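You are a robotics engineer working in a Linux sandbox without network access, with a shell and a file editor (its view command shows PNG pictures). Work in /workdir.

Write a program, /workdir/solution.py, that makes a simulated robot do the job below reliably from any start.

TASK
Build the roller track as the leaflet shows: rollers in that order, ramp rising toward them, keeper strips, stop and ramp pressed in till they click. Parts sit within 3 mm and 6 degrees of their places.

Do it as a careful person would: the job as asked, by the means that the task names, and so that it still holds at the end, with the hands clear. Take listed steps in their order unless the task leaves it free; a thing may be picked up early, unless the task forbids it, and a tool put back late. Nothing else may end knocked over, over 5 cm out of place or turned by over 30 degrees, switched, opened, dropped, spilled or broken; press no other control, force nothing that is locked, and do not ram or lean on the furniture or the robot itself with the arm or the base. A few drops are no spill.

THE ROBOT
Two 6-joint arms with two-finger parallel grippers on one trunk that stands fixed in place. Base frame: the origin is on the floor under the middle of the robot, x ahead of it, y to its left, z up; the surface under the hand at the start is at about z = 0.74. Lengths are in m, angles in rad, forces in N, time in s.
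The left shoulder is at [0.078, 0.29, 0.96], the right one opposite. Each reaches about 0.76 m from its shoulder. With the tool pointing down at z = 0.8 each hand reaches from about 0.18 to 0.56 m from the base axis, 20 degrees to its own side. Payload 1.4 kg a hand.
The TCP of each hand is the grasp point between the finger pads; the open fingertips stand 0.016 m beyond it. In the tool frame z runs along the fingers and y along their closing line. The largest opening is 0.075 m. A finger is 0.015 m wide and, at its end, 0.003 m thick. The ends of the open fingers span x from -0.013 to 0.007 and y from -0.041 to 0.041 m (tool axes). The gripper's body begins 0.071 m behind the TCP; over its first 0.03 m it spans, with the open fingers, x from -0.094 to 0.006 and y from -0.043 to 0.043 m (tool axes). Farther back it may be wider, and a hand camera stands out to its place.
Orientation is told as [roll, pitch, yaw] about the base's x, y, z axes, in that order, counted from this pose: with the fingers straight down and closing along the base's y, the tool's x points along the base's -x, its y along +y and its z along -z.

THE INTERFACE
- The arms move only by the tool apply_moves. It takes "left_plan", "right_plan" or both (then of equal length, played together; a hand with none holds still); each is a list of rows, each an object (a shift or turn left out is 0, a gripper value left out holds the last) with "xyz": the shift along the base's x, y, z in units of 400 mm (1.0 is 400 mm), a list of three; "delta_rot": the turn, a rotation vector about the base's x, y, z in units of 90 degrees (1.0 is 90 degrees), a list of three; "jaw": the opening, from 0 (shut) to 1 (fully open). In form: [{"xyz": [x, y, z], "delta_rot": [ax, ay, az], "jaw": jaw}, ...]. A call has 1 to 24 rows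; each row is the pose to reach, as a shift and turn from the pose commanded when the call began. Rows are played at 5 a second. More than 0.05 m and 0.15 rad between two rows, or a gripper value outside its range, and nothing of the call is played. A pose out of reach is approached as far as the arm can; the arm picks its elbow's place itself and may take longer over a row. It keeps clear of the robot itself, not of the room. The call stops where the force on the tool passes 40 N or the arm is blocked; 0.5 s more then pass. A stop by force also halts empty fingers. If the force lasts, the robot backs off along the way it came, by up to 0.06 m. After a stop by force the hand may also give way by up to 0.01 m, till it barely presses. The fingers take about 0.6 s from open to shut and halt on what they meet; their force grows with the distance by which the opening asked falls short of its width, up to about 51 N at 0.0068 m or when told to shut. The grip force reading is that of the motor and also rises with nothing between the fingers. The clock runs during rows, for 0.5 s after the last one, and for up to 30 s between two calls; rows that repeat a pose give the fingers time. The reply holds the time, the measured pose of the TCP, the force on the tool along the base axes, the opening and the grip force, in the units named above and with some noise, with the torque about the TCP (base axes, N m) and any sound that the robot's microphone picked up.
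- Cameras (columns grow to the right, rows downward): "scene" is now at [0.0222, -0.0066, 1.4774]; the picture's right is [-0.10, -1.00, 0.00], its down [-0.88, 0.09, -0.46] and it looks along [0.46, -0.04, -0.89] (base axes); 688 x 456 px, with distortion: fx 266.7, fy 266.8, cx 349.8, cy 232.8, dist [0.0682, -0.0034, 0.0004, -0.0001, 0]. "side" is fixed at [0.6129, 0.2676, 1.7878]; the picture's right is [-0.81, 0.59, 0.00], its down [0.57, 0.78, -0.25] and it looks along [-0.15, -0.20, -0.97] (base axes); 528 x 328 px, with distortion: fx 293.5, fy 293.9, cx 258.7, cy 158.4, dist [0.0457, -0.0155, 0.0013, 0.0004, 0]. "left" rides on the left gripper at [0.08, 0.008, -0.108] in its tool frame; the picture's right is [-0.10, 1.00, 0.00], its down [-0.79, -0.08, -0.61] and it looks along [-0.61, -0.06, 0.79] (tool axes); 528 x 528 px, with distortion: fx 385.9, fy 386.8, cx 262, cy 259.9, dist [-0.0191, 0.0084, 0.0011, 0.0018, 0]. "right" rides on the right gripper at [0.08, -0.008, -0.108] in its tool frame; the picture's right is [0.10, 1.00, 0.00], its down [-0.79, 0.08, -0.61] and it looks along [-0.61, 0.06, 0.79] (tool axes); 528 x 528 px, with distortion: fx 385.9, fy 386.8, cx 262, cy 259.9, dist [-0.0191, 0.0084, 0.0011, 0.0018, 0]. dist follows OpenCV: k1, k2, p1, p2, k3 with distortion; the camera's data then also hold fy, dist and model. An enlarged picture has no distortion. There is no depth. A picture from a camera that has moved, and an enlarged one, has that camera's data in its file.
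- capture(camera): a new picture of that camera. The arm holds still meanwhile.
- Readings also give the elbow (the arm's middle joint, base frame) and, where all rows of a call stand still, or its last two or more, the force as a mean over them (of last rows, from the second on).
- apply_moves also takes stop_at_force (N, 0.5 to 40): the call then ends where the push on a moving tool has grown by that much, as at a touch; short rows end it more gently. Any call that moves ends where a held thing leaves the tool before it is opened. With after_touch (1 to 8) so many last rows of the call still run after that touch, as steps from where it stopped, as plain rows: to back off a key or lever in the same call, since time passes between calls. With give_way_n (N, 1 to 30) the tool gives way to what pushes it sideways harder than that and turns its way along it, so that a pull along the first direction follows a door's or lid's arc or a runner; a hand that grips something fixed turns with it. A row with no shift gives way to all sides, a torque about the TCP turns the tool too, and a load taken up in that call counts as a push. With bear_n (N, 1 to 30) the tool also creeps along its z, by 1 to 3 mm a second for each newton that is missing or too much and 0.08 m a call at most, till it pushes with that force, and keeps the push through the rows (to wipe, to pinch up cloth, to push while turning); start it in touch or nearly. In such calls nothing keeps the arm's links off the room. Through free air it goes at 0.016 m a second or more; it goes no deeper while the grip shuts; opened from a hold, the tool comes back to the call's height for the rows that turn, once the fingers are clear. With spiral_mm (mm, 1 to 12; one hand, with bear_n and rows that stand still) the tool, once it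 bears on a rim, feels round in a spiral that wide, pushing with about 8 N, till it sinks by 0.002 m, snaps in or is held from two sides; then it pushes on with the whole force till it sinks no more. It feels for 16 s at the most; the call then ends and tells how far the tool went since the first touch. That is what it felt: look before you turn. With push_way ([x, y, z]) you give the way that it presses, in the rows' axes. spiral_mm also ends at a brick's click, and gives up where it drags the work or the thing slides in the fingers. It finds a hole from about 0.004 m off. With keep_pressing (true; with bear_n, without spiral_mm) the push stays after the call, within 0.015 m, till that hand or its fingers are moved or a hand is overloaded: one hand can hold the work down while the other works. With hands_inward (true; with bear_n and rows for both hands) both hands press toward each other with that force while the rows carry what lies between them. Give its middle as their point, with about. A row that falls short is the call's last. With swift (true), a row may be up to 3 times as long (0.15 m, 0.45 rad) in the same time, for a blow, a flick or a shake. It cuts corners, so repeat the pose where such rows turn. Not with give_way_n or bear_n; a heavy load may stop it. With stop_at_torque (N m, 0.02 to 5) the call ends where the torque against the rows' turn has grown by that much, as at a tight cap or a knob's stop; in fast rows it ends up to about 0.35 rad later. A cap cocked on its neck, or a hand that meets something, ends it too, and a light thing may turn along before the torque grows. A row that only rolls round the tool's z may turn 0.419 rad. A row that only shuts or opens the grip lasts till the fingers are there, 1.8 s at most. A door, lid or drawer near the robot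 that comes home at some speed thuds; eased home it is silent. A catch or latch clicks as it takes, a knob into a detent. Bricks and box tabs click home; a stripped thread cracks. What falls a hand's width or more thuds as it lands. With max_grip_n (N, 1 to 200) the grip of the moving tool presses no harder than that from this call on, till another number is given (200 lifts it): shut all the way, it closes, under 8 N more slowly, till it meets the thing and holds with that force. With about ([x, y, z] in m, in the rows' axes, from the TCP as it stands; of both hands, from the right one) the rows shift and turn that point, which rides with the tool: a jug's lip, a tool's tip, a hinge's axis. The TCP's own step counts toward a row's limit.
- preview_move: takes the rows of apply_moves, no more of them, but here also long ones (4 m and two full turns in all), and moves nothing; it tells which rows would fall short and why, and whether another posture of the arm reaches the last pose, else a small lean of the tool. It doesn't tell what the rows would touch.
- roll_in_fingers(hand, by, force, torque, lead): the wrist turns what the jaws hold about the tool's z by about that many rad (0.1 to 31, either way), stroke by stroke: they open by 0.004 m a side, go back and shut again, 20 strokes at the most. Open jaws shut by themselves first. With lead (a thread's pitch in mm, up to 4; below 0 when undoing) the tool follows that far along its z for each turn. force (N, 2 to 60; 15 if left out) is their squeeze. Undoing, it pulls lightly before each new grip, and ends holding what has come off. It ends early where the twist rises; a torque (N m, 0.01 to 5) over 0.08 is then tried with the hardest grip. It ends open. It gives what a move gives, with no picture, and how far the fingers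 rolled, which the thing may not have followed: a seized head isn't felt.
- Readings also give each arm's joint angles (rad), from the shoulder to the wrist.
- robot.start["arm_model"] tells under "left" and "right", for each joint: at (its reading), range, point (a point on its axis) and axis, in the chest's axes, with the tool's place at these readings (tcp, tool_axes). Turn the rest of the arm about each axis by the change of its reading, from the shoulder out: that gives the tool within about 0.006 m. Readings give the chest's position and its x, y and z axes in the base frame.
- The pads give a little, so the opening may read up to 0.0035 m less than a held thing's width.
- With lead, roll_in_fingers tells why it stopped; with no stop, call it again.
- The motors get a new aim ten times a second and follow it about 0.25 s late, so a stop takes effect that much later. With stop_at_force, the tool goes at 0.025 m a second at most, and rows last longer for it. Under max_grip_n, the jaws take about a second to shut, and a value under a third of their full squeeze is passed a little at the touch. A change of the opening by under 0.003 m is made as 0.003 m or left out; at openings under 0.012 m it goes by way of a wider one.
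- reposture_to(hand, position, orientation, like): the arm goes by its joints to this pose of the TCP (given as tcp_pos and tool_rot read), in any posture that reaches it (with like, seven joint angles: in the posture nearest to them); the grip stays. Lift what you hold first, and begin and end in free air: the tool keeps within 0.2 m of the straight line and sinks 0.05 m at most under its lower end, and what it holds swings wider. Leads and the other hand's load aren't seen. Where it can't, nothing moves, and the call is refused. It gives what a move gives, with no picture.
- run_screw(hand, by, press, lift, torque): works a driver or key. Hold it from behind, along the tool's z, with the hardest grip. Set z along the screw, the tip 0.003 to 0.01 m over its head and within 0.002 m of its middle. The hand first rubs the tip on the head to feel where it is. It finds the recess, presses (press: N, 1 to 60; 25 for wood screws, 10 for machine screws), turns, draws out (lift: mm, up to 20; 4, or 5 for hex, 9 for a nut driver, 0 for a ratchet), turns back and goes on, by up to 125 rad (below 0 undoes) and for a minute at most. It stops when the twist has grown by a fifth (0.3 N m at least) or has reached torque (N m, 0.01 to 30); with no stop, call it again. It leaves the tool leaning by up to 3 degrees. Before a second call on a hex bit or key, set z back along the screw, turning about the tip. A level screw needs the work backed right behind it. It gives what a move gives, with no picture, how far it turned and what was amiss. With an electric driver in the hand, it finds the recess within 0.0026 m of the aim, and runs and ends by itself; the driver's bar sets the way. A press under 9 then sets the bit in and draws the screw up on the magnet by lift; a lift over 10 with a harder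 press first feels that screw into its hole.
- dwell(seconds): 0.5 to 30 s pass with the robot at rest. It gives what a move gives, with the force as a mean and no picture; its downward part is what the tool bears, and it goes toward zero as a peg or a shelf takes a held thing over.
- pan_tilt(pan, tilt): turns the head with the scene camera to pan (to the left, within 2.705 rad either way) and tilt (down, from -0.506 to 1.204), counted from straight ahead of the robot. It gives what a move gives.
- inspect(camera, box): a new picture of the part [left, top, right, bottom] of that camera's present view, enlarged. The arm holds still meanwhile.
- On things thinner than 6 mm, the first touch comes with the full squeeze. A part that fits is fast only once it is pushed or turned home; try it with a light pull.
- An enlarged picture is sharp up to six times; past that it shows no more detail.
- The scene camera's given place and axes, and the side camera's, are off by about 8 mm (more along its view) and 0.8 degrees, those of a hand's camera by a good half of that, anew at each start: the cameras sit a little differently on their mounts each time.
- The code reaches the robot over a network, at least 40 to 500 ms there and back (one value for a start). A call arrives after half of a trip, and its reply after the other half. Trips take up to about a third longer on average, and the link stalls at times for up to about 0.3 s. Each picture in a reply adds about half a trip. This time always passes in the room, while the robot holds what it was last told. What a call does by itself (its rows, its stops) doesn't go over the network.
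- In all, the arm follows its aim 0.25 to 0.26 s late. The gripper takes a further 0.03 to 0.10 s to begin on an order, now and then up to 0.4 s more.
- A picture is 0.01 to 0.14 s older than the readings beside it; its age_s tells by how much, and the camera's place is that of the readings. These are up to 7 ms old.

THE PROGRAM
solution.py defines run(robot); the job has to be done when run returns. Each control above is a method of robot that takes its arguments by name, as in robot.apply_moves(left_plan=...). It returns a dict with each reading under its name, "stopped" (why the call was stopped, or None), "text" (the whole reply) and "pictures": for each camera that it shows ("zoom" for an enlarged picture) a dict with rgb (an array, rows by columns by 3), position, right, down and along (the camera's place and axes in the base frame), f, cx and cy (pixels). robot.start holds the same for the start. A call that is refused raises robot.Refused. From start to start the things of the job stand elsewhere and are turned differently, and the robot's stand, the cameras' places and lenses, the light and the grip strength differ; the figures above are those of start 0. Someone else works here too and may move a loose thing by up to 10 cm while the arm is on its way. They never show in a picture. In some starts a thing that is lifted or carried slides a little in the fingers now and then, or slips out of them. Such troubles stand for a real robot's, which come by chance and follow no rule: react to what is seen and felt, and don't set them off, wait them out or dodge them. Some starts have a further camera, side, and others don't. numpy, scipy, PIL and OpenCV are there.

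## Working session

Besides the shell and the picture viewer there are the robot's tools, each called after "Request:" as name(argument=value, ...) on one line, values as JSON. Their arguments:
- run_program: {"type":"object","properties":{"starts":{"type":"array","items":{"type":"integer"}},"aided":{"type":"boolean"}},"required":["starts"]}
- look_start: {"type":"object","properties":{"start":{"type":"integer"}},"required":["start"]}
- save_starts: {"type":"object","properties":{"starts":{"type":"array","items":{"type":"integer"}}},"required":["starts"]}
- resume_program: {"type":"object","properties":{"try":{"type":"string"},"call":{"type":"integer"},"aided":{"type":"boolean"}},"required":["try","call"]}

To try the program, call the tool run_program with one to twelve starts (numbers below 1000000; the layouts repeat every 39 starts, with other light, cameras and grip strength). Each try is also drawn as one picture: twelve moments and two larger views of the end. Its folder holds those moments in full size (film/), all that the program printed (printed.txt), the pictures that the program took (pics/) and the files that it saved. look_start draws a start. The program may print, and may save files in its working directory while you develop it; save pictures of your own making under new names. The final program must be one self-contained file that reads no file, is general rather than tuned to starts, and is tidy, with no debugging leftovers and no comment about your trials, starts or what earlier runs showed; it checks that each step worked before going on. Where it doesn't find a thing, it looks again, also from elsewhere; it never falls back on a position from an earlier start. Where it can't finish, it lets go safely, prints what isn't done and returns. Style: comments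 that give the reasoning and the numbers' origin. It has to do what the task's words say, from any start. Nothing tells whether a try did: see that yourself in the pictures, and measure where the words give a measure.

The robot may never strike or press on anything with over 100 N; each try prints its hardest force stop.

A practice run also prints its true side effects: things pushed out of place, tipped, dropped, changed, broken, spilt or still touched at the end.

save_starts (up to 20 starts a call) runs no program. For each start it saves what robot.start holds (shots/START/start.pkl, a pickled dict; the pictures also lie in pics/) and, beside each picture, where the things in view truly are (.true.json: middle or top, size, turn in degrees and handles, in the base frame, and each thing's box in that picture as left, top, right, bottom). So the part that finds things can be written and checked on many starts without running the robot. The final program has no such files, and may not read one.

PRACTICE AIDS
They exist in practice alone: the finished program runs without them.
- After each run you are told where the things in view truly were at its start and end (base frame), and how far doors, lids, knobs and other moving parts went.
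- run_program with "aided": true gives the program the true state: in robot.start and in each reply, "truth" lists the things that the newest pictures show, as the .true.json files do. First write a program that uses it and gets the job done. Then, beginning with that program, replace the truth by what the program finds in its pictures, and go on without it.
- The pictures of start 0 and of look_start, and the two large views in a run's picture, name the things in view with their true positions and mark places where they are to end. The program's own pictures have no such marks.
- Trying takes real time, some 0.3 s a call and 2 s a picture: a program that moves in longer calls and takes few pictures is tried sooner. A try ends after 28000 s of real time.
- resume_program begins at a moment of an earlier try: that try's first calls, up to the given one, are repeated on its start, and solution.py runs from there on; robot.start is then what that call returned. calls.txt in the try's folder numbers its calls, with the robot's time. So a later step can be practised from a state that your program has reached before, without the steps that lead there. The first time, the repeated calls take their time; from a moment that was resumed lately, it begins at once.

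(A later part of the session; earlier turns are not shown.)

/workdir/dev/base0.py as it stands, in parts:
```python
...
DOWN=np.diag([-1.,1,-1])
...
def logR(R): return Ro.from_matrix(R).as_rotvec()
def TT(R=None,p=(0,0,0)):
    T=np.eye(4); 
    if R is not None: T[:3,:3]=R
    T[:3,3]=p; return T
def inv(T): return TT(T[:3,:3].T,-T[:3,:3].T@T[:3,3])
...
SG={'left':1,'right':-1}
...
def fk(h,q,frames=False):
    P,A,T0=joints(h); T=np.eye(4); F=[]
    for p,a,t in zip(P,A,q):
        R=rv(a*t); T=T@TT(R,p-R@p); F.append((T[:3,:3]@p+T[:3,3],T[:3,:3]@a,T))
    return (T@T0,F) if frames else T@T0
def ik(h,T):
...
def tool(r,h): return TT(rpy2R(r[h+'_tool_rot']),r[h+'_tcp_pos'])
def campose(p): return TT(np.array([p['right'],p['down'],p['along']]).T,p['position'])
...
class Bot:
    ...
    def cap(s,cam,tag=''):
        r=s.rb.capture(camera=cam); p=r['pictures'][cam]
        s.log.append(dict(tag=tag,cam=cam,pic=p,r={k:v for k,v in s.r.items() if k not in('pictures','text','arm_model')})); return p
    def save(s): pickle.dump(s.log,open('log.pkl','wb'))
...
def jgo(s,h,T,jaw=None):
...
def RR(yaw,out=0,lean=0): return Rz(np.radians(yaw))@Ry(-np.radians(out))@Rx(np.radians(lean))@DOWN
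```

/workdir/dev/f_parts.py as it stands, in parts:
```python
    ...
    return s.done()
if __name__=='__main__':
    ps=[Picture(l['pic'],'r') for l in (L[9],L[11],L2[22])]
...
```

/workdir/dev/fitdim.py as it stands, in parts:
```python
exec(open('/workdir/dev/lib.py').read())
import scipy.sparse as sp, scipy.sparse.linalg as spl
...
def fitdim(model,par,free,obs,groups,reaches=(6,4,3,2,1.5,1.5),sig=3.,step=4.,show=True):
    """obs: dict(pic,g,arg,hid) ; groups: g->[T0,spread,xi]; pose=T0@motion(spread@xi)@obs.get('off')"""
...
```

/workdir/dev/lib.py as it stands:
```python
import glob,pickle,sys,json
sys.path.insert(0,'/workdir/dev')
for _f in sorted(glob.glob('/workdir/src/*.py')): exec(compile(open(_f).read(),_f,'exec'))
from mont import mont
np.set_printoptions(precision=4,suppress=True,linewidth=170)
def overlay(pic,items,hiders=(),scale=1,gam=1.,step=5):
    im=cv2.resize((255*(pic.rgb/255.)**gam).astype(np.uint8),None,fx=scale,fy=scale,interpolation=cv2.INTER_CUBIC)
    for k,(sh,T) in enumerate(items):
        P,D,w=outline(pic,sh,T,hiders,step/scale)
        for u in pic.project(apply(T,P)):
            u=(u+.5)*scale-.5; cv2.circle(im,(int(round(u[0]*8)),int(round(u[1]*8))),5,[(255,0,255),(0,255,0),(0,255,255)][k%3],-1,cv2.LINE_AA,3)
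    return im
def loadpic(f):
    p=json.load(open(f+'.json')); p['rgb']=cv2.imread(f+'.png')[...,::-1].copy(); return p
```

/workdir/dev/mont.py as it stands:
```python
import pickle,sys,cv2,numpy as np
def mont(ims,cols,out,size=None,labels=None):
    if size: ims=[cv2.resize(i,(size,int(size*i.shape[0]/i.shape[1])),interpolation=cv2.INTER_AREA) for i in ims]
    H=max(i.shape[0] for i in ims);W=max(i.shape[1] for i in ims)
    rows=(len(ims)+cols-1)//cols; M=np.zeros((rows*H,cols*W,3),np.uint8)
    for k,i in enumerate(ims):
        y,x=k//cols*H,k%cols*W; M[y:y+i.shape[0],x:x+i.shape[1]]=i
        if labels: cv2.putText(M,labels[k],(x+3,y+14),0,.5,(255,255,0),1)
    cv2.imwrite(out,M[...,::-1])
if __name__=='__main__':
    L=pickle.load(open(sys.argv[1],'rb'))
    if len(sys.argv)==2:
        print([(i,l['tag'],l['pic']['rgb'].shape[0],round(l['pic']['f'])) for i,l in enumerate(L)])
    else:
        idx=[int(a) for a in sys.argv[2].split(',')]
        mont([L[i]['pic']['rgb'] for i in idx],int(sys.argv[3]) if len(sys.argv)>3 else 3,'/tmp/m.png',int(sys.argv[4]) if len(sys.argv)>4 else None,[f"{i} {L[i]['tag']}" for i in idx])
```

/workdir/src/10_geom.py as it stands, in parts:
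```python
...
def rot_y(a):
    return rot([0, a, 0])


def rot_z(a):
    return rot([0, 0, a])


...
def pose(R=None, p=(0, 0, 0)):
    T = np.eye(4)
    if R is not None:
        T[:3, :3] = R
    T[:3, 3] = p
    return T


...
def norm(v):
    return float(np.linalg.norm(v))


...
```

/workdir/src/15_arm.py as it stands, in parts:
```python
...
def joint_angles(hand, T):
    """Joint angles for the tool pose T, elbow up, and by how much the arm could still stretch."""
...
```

View /tmp/m.png

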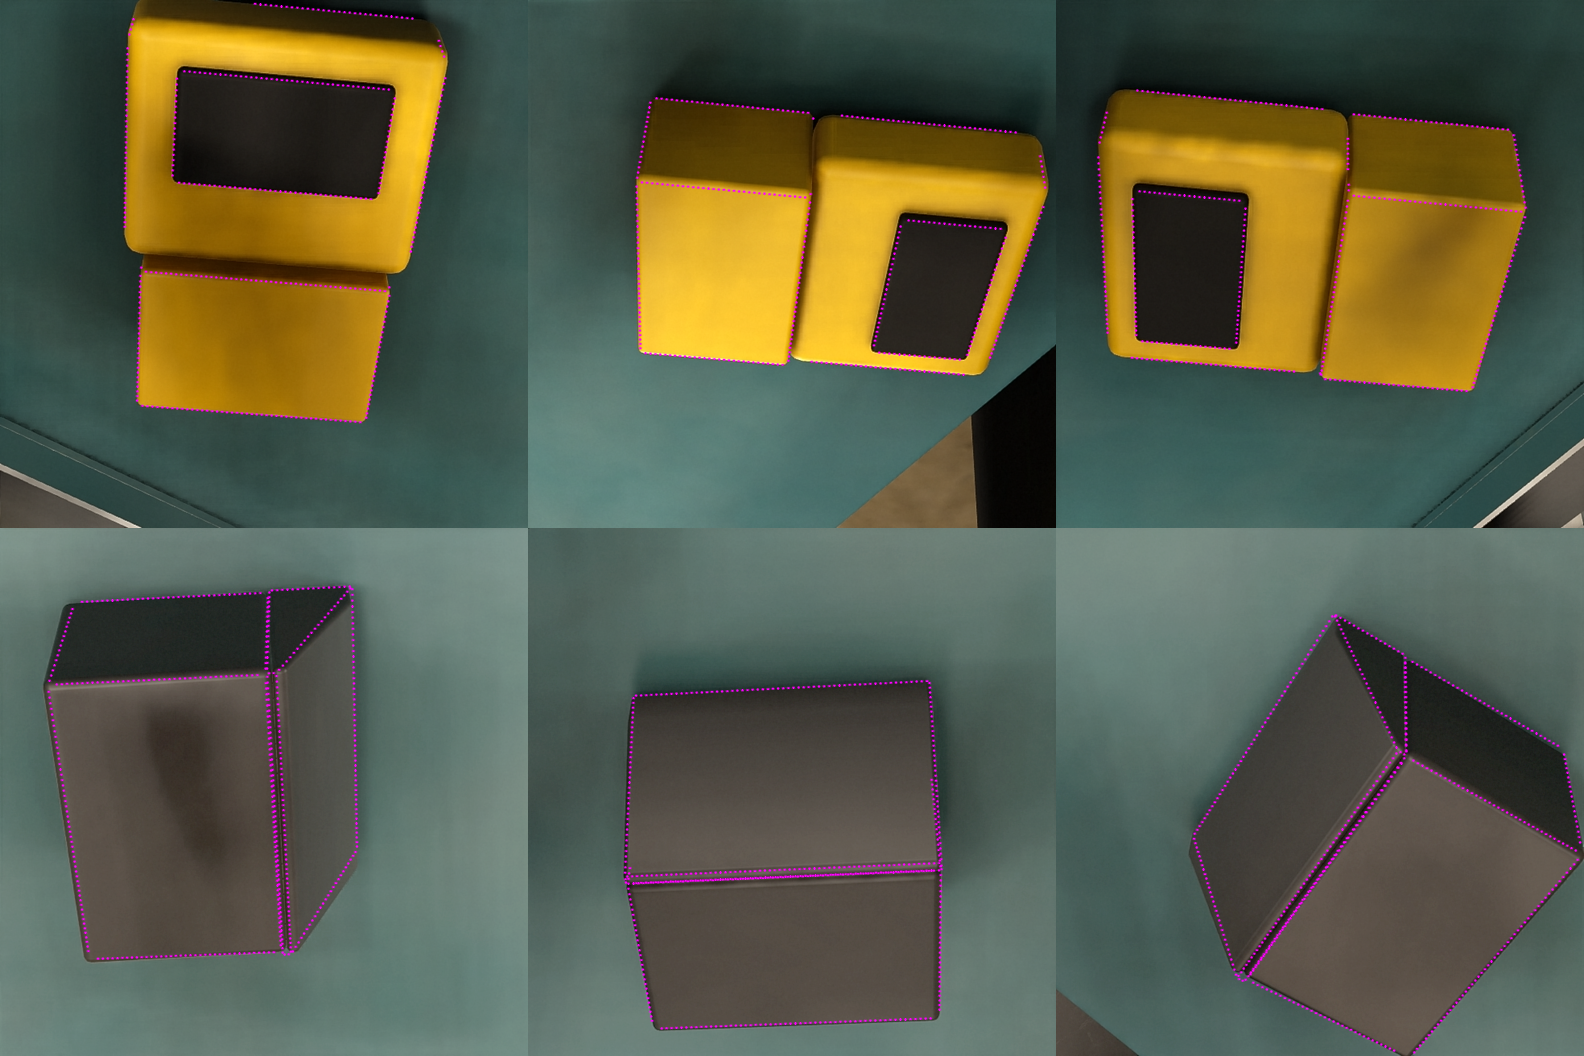

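```bash
cd /workdir && cat > dev/t.py <<'E'
exec(open('/workdir/dev/fitdim.py').read())
L=pickle.load(open('runs/004_start0/log.pkl','rb'));L2=pickle.load(open('runs/007_start0/log.pkl','rb'))
g=lambda l,gam=.6:(255*(l['pic']['rgb']/255.)**gam).astype(np.uint8)
mont([g(L2[i],.65) for i in (14,15,16,17,18,19,20,21)]+[g(L[33],.65)],3,'/tmp/m.png')
print([(i,l['tag'],l['cam']) for i,l in enumerate(L2)][14:])
E
python3 dev/t.py
```

```text
[(14, 'roll_r', 'right'), (15, 'roll_r2', 'right'), (16, 'rack', 'right'), (17, 'strip_end', 'right'), (18, 'strip_top', 'right'), (19, 'lying_end', 'right'), (20, 'block', 'right'), (21, 'block2', 'right'), (22, 'stop3', 'right')]
```

View /tmp/m.png

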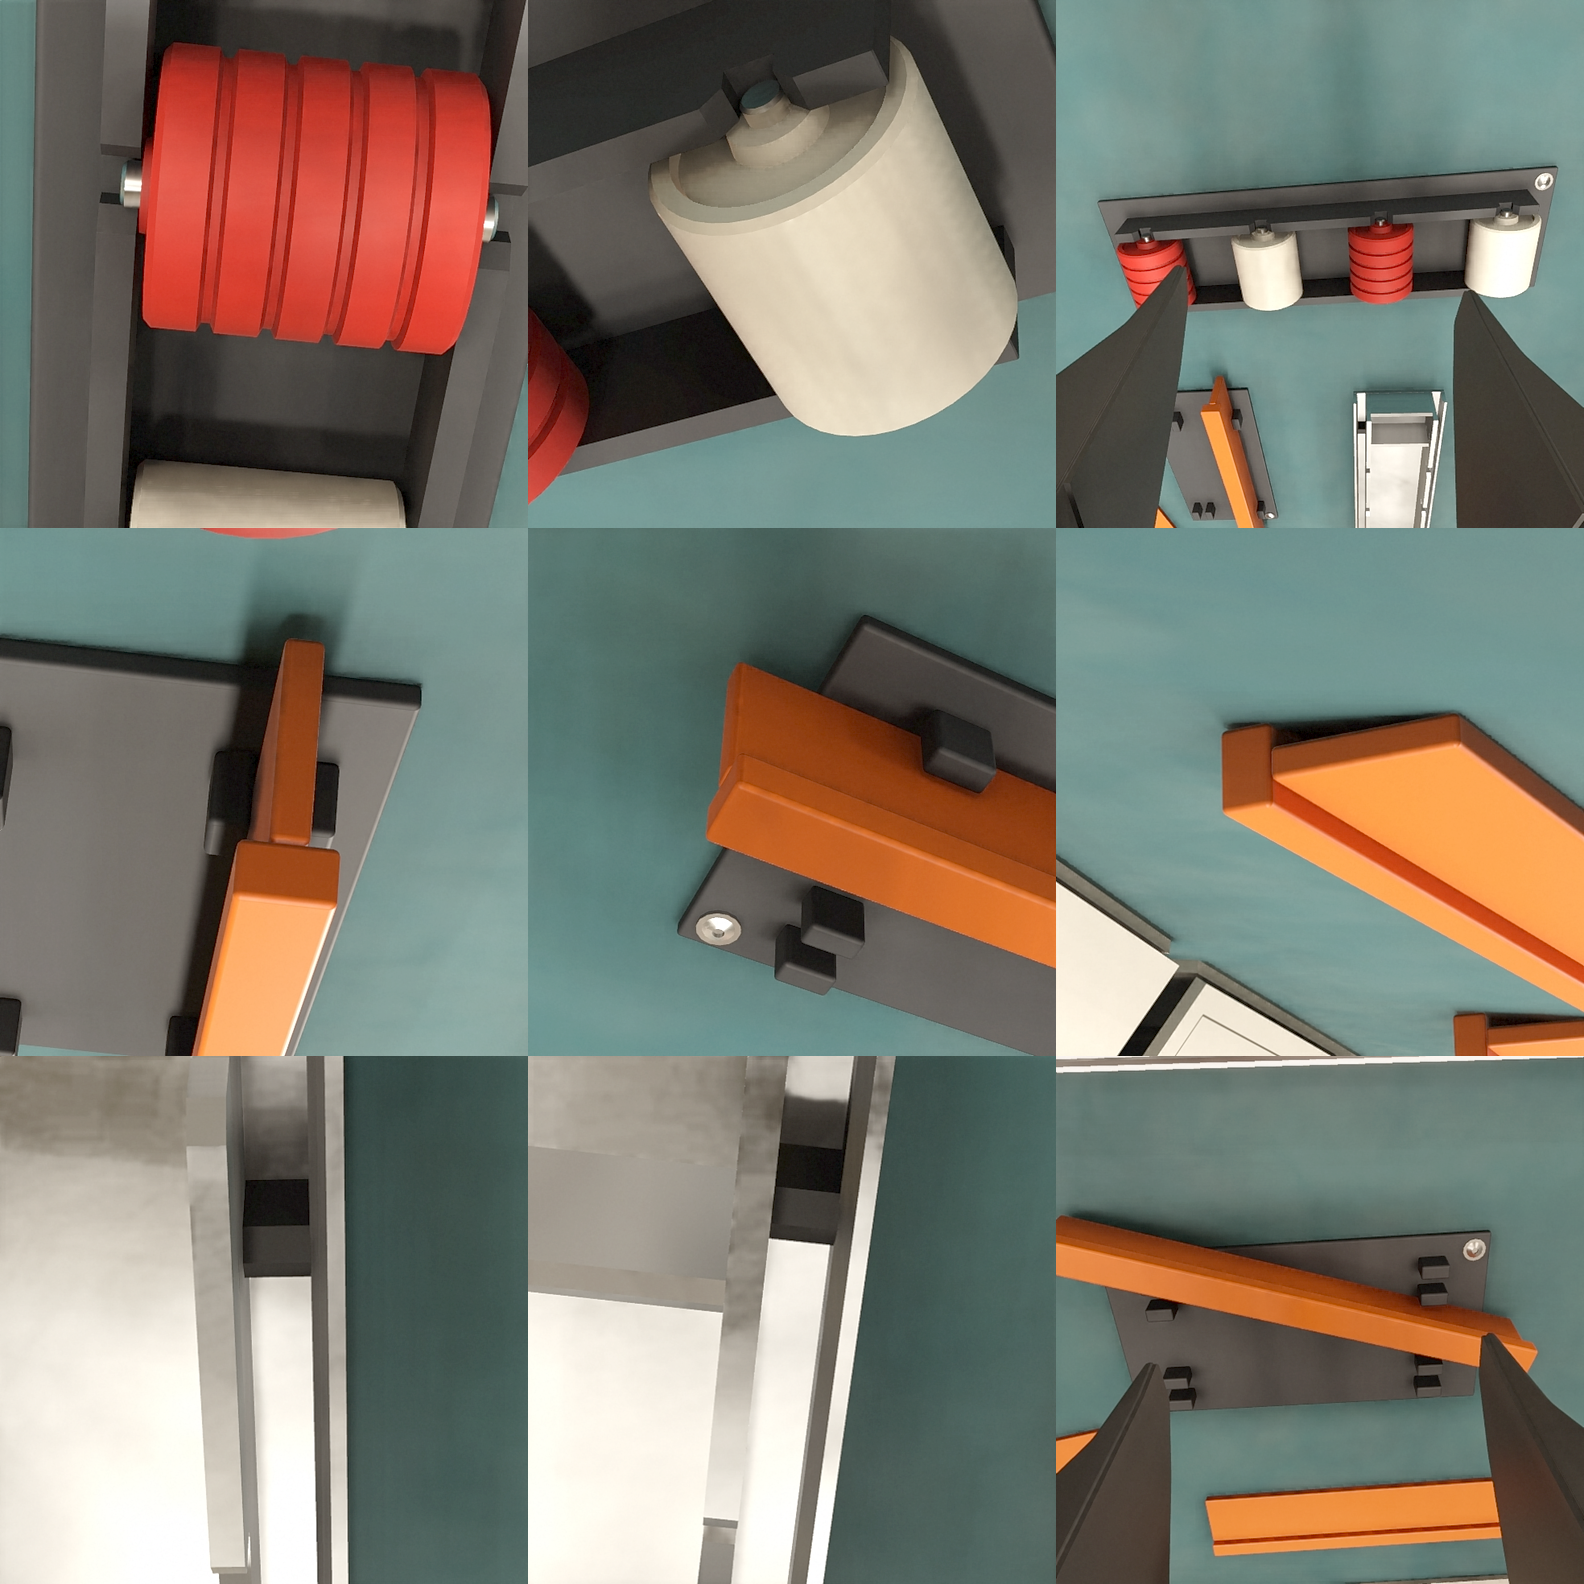

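```bash
cd /workdir && cat > dev/layouts.py <<'E'
exec(open('/workdir/dev/lib.py').read())
def things(s):
    T=[]
    for c in ('side','scene','left','right'):
        for t in json.load(open(f'/workdir/shots/{s}/pics/000_{c}.true.json'))['things']:
            if not any(u['name']==t['name'] and norm(np.subtract(u['centre'],t['centre']))<.004 for u in T): T.append(t)
    return T
if __name__=='__main__':
  ims=[];K=300
  for s in range(39):
    im=np.full((190,312,3),255,np.uint8); px=lambda x,y:(int(156-(y+.05)*K),int(190-(x-.17)*K))
    T=things(s); R=[t['centre'] for t in T if 'roller' in t['name']]; x0=min(r[0] for r in R)-.305; y0=(max(r[1] for r in R)+min(r[1] for r in R))/2
    for k in(1,-1):
        for r,c in((.534,(150,220,150)),(.69,(220,220,150))): cv2.circle(im,px(.06,.3*k),int(r*K),c,1)
        cv2.rectangle(im,px(x0+.472,y0+k*.135-.085),px(x0+.558,y0+k*.135+.085),(200,200,200),-1)
    for t in T:
        c=np.array(t['centre']); a=t['yaw']*DEG; n=t['name']; sx,sy,sz=t['size']; col=(0,0,0)
        if 'strip' in n: col=(255,120,0) if t['tilt']>20 else (255,0,0); sy=.038 if t['tilt']>20 else .013
        if 'stop' in n: col=(200,200,0); sx=.07
        if 'ramp' in n: sx=.041
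        if 'channel' in n: col=(0,0,255)
        if 'roller' in n: col=(120,120,120)
        P=[px(*(c[:2]+rot_z(a)[:2,:2]@[i*sx/2,j*sy/2])) for i,j in((1,1),(1,-1),(-1,-1),(-1,1))]; cv2.polylines(im,[np.array(P)],True,col,1,cv2.LINE_AA)
        if 'strip' in n and t['tilt']>20: cv2.putText(im,'%d/%d'%(t['tilt'],round(c[2]*1e3-740)),px(c[0],c[1]+.05),0,.3,(0,0,0),1)
        if 'channel' in n: cv2.circle(im,px(*(c[:2]+rot_z(a)[:2,:2]@[-.225,0])),3,(200,200,0),-1)
    cv2.putText(im,str(s),(2,14),0,.5,(0,0,0),1); cv2.rectangle(im,(0,0),(311,189),(0,0,0)); ims.append(im)
  mont(ims,5,'/tmp/m.png')
E
python3 dev/layouts.py
```

```text
(no output)
```

View /tmp/m.png

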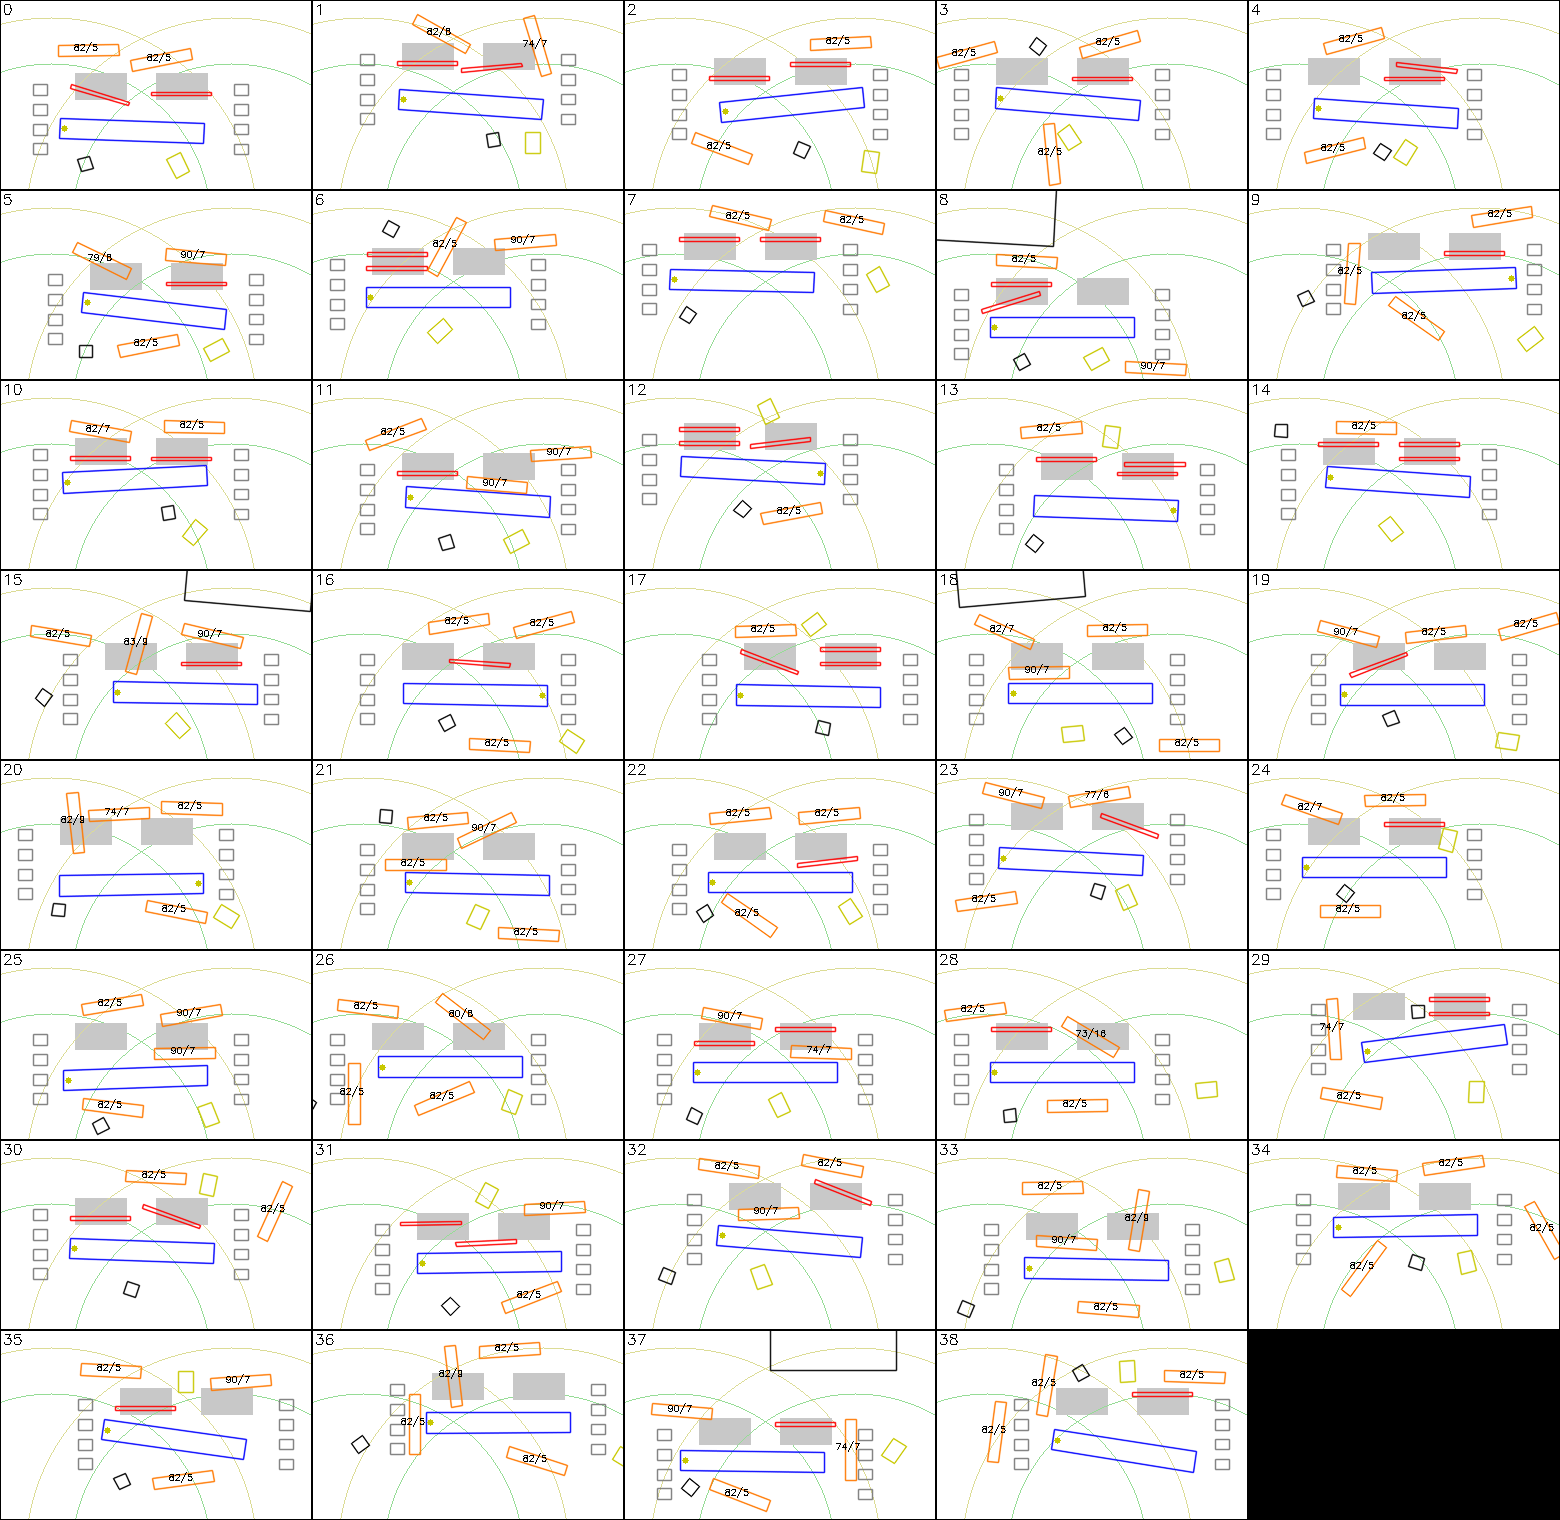

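```bash
cd /workdir && cat > dev/t.py <<'E'
exec(open('/workdir/dev/layouts.py').read().split("if __name__")[0])
def ok(h,T):
    q,sl=joint_angles(h,T); return sl>.004 and np.all(q>Q_LOW+.03) and np.all(q<Q_HIGH-.03)
def best(t,beta):
    c=np.array(t['centre']); a=t['yaw']*DEG; d=np.array([np.cos(a),np.sin(a),0]); n=np.cross(UP,d); n*=np.sign(n@(c-[.06,np.sign(c[1])*.3,0]))
    for g in range(0,91,5):
        for sg in(1,-1):
            for k in(0,np.pi):
                for tilt in(0,20,42,-28):
                    R=rot(np.cross(-UP,n)*beta*DEG)@rot_z(a+k+sg*g*DEG)@rot_y(-tilt*DEG)@DOWN
                    for s in(-.085,-.045,0,.045,.085):
                        p=c+d*s; p[2]=.743; T=pose(R,p-R@[0,0,.016])
                        for h in HANDS:
                            if ok(h,T): return g
    return 99
r=[]
for s in range(39):
    o=[(round(t['centre'][0],2),int(t['yaw']),best(t,-4),best(t,4),best(t,13),best(t,30)) for t in things(s) if 'strip' in t['name'] and t['tilt']>20]
    o=[x for x in o if x[2]>0]; r+=o; print(s,o)
r=np.array(r); print(len(r)); print([np.percentile(r[:,k],[25,50,75,90,100]) for k in(2,3,4,5)])
E
time python3 dev/t.py
```

```text
0 [(0.64, 91, 20, 10, 0, 0)]
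1 [(0.69, -119, 10, 0, 0, 0)]
2 [(0.66, 93, 35, 20, 5, 0)]
3 [(0.62, 106, 15, 5, 0, 0), (0.66, -74, 40, 15, 0, 0)]
4 [(0.67, 105, 15, 0, 0, 0)]
5 []
6 [(0.63, 95, 20, 10, 0, 0)]
7 [(0.71, -103, 99, 80, 30, 0), (0.69, 77, 45, 30, 15, 0)]
8 []
9 [(0.71, -81, 60, 35, 20, 0)]
10 [(0.63, -101, 35, 15, 0, 0), (0.65, 89, 25, 15, 0, 0)]
11 []
12 []
13 [(0.64, -85, 15, 5, 0, 0)]
14 [(0.64, 89, 30, 15, 0, 0)]
15 [(0.58, 81, 5, 0, 0, 0)]
16 [(0.62, -81, 10, 0, 0, 0), (0.62, -74, 10, 0, 0, 0)]
17 [(0.6, 92, 10, 0, 0, 0)]
18 [(0.6, -89, 10, 0, 0, 0)]
19 [(0.59, 97, 10, 0, 0, 0)]
20 [(0.62, -87, 15, 0, 0, 0), (0.64, 88, 25, 10, 0, 0)]
21 [(0.6, 95, 5, 0, 0, 0)]
22 [(0.62, -85, 20, 5, 0, 0), (0.62, -84, 5, 0, 0, 0)]
23 [(0.69, 76, 55, 35, 20, 0), (0.68, -80, 75, 35, 10, 0)]
24 [(0.64, -109, 20, 5, 0, 0), (0.67, 91, 50, 30, 15, 0)]
25 [(0.59, 100, 10, 0, 0, 0)]
26 [(0.61, 83, 10, 0, 0, 0)]
27 []
28 [(0.6, 98, 10, 0, 0, 0)]
29 []
30 [(0.68, -93, 45, 25, 10, 0)]
31 []
32 [(0.71, -98, 99, 60, 40, 10), (0.72, 79, 55, 35, 20, 0)]
33 [(0.64, -89, 25, 15, 0, 0)]
34 [(0.69, 86, 75, 45, 25, 0), (0.72, -82, 99, 55, 35, 5)]
35 [(0.67, -93, 45, 30, 15, 0), (0.63, 94, 20, 5, 0, 0)]
36 [(0.73, -86, 99, 75, 45, 15)]
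37 []
38 [(0.65, 88, 30, 15, 0, 0)]
42
[array([10. , 22.5, 45. , 75. , 99. ]), array([ 0., 10., 30., 44., 80.]), array([ 0.  ,  0.  , 13.75, 24.5 , 45.  ]), array([ 0.,  0.,  0.,  0., 15.])]
real	0m4.083s
user	0m4.138s
sys	0m0.057s
```

```bash
cd /workdir
cat dev/e3.py | tail -20; head -c 2500 runs/007_start0/printed.txt; head -30 runs/007_start0/calls.txt | cut -c1-200
```

```text
    ('right','roll_r2',[.305,-.335,.763],60,15,.21,[(264,200,130)]),
    ('right','rack',[.40,-.335,.763],80,0,.3,[(264,200,400)]),
    ('right','strip_end',[.49,-.236,.763],90,30,.26,[(264,250,100)]),
    ('right','strip_top',[.49,-.22,.763],20,10,.22,[(264,200,160)]),
    ('right','lying_end',[.62,-.165,.745],70,40,.33,[(264,250,90)]),
    ('right','block',[.335,0.03,.75],80,0,.21,[(264,200,90)]),
    ('right','block2',[.327,-.175,.75],88,0,.21,[(264,200,90)]),
    ('right','stop3',[.251,-.124,.751],-64,10,.21,[(264,200,180)])]
    for h,tag,pt,yaw,out,d,boxes in V:
        T=view_pose(h,pt,RR(yaw,out),d,boxes[0][:2])
        if not reach(h,T): print('no',tag); continue
        up=b.cmd[h].copy(); up[2,3]=max(up[2,3],.85); b.jgo(h,up)
        up=T.copy(); up[2,3]=max(up[2,3],.85); b.jgo(h,up); b.jgo(h,T)
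        for u,v,w in boxes: b.zoom(h,[u-w/2,v-w/2,u+w/2,v+w/2],tag)
    T=TT(RR(0,5),[.42,-.1,.86]); b.jgo(h,T); q0=ik(h,T)[0]; S=[]
    for d in [.03,0,.004,.008,.012,.016,.02,.024,.028,.032,.028,.024,.02,.016,.012,.008,.004,0,-.004,-.03,-.03,-.03]:
        b.go(h,fk(h,q0+d*np.array([1,1,-1,1,1,1]))); x=(q6(b.r,h)-q0)*[1,1,-1,1,1,1]; print('%.3f'%d,np.round(x*1e3,1),b.r['time_s'],b.r['right_ft_force'])
    for k in range(3):
        r=robot.dwell(seconds=2); print(np.round((q6(r,h)-q0)*[1,1,-1,1,1,1]*1e3,1))
    b.save()
g_side True
g_front True
g_front0 True
g_side2 True
1 0.0749 0.1
0.75 0.0562 0.0
0.5 0.0382 0.1
0.17 0.013 0.2
0 0.0 39.1
['stopped', 'text', 'taken', 'truth', 'pictures']
0.030 [24.5 17.1 22.4 22.4 24.4 24. ] 106.4 [-3.1, -3.1, -0.7]
0.000 [10.5 14.1 -0.6 -3.6  7.4 10. ] 107.5 [1.9, 1.3, 0.6]
0.004 [10.5 14.1 -0.6 -1.6  9.4 10. ] 108.6 [1.8, 1.2, -0.6]
0.008 [10.5 14.1 -0.6 -1.6  9.4 12. ] 109.8 [-0.1, 0.0, -0.3]
0.012 [12.5 14.1 -0.6  2.4 10.4 12. ] 110.9 [-0.2, 0.2, -0.5]
0.016 [14.5 14.1 -0.6  2.4 10.4 12. ] 112.0 [-1.3, -0.7, 0.2]
0.020 [15.5 16.1 15.4 17.4 10.4 12. ] 113.1 [-1.2, -1.2, -0.5]
0.024 [15.5 16.1 15.4 17.4 10.4 12. ] 114.2 [-1.3, -2.7, -0.3]
0.028 [22.5 16.1 15.4 21.4 19.4 16. ] 115.4 [-2.3, -1.4, -0.3]
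0.032 [28.5 19.1 22.4 22.4 26.4 26. ] 116.6 [-3.0, -2.7, 0.2]
0.028 [26.5 21.1 27.4 29.4 26.4 26. ] 117.7 [-1.8, -1.2, -0.4]
0.024 [26.5 19.1 25.4 22.4 24.4 26. ] 119.0 [2.0, 1.4, -0.1]
0.020 [22.5 19.1 25.4 24.4 24.4 24. ] 120.2 [-0.5, -0.7, 0.4]
0.016 [22.5 19.1 18.4 16.4 23.4 24. ] 121.3 [0.5, 0.9, -1.2]
0.012 [19.5 19.1 18.4 16.4 23.4 23. ] 122.4 [1.7, 1.9, 0.4]
0.008 [12.5 19.1 16.4 12.4 14.4 12. ] 123.5 [1.2, 1.5, -0.2]
0.004 [10.5 19.1 16.4 12.4 14.4  9. ] 124.6 [-0.9, 0.4, -0.2]
0.000 [ 5.5 16.1  6.4  5.4 10.4  7. ] 125.7 [3.2, 1.9, -0.1]
-0.004 [ 3.5 17.1  6.4  5.4 10.4  5. ] 126.8 [1.8, 1.4, -0.3]
-0.030 [-24.5 -13.9 -25.6 -24.6 -17.6 -24. ] 128.0 [0.9, 0.7, -0.1]
-0.030 [-24.5 -13.9 -25.6 -24.6 -15.6 -24. ] 129.1 [1.7, 1.1, -1.0]
-0.030 [-24.5 -13.9 -25.6 -24.6 -15.6 -24. ] 130.2 [1.6, 1.1, -0.5]
[-25.5 -13.9 -25.6 -24.6 -17.6 -24. ]
[-25.5 -15.9 -25.6 -24.6 -17.6 -24. ]
[-25.5 -15.9 -25.6 -24.6 -17.6 -24. ]
1 2.4 s apply_moves
2 4.1 s pan_tilt
3 7.4 s apply_moves
4 9.1 s apply_moves
5 9.6 s capture
6 10.2 s inspect
7 14.1 s apply_moves
8 15.8 s apply_moves
9 16.2 s capture
10 16.8 s inspect
11 18.5 s apply_moves
12 20.2 s apply_moves
13 20.7 s capture
14 21.2 s inspect
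15 24.8 s apply_moves
16 26.5 s apply_moves
17 27.0 s capture
18 27.6 s inspect
19 32.1 s apply_moves
20 33.6 s apply_moves
21 35.6 s apply_moves
22 36.0 s capture
23 38.4 s apply_moves
24 38.7 s capture
25 41.0 s apply_moves
26 41.5 s capture
27 43.8 s apply_moves
28 44.2 s capture
29 46.6 s apply_moves
30 47.0 s capture
```

```bash
cd /workdir && cat > dev/e5.py <<'E'
def qrows(b,h,Q,**k):
    C=b.cmd[h]; W=[fk(h,q) for q in Q]
    rows=[{'xyz':list((X[:3,3]-C[:3,3])/.4),'delta_rot':list(logR(X[:3,:3]@C[:3,:3].T)/(np.pi/2))} for X in W]
    b.r=b.rb.apply_moves(**{h+'_plan':rows},**k); b.cmd[h]=W[-1]
    return ik(h,tool(b.r,h))[0]
def run(robot):
    b=Bot(robot)
    for h in SG: b.jgo(h,TT(RR(SG[h]*45),[.2,.52*SG[h],1.0]))
    b.r=robot.pan_tilt(pan=0,tilt=1.0)
    p=b.cap('scene','full'); C=inv(campose(p))
    def px(P): c=(C@np.r_[P,1])[:3]; return p['f']*c[:2]/c[2]+[p['cx'],p['cy']]
    def zoom(P,w,tag):
        u=px(P); w=w*p['f']/2; hh=w*456/688; u=np.clip(u,[w+1,hh+1],[687-w,455-hh]); b.zoom('scene',[u[0]-w,u[1]-hh,u[0]+w,u[1]+hh],tag)
    for x in(.32,.62):
        for y in(.28,-.05,-.38): zoom([x,y,.74],.62,'tile')
    zoom([.78,-.27,.87],.55,'card')
    b.save()
    rng=np.random.default_rng(1); lag=np.array([.005,.012,.010,.007,.007,.007]); out=[]
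    h='right' if robot.start['left_tcp_pos'][0]*1e4%2<1 else 'left'
    T=TT(RR(0,15),[.44,.1*SG[h],.86]); b.jgo(h,T); q0=ik(h,T)[0]; sg=np.array([1,1,-1,1,1,1])
    S={'d1':[3*(-.88)**i for i in range(22)]+[0,0],
       'd2':[a*s for a,s in zip(np.repeat(np.linspace(2.2,.4,11),2),np.tile([1,1,-1,-1],6))]+[0,0],
       'd3':[a*s for a,s in zip(np.linspace(2.2,.5,22),np.tile([1,-1],11))]+[0,0],
       'a1':[-5,-5,-5,-3.3,-1.6,0,0], 'a2':[-5,-5,-5,-4,-3,-2,-1.2,-.6,-.2,0,0],'a3':[-3,-3,-3,0,0],'a4':[-5,-5,-5,-4.5,-4,-3.5,-3,-2.5,-2,-1.5,-1,-.5,0,0]}
    for k,s in S.items():
        for i in range(5):
            q=q0+rng.normal(size=6)*.008
            r=qrows(b,h,[q+a*lag*sg for a in s]); out.append((k,q,r))
    pickle.dump((h,out),open('ctl.pkl','wb'))
E
cat dev/base0.py dev/e5.py > solution.py
```

```text
(no output)
```

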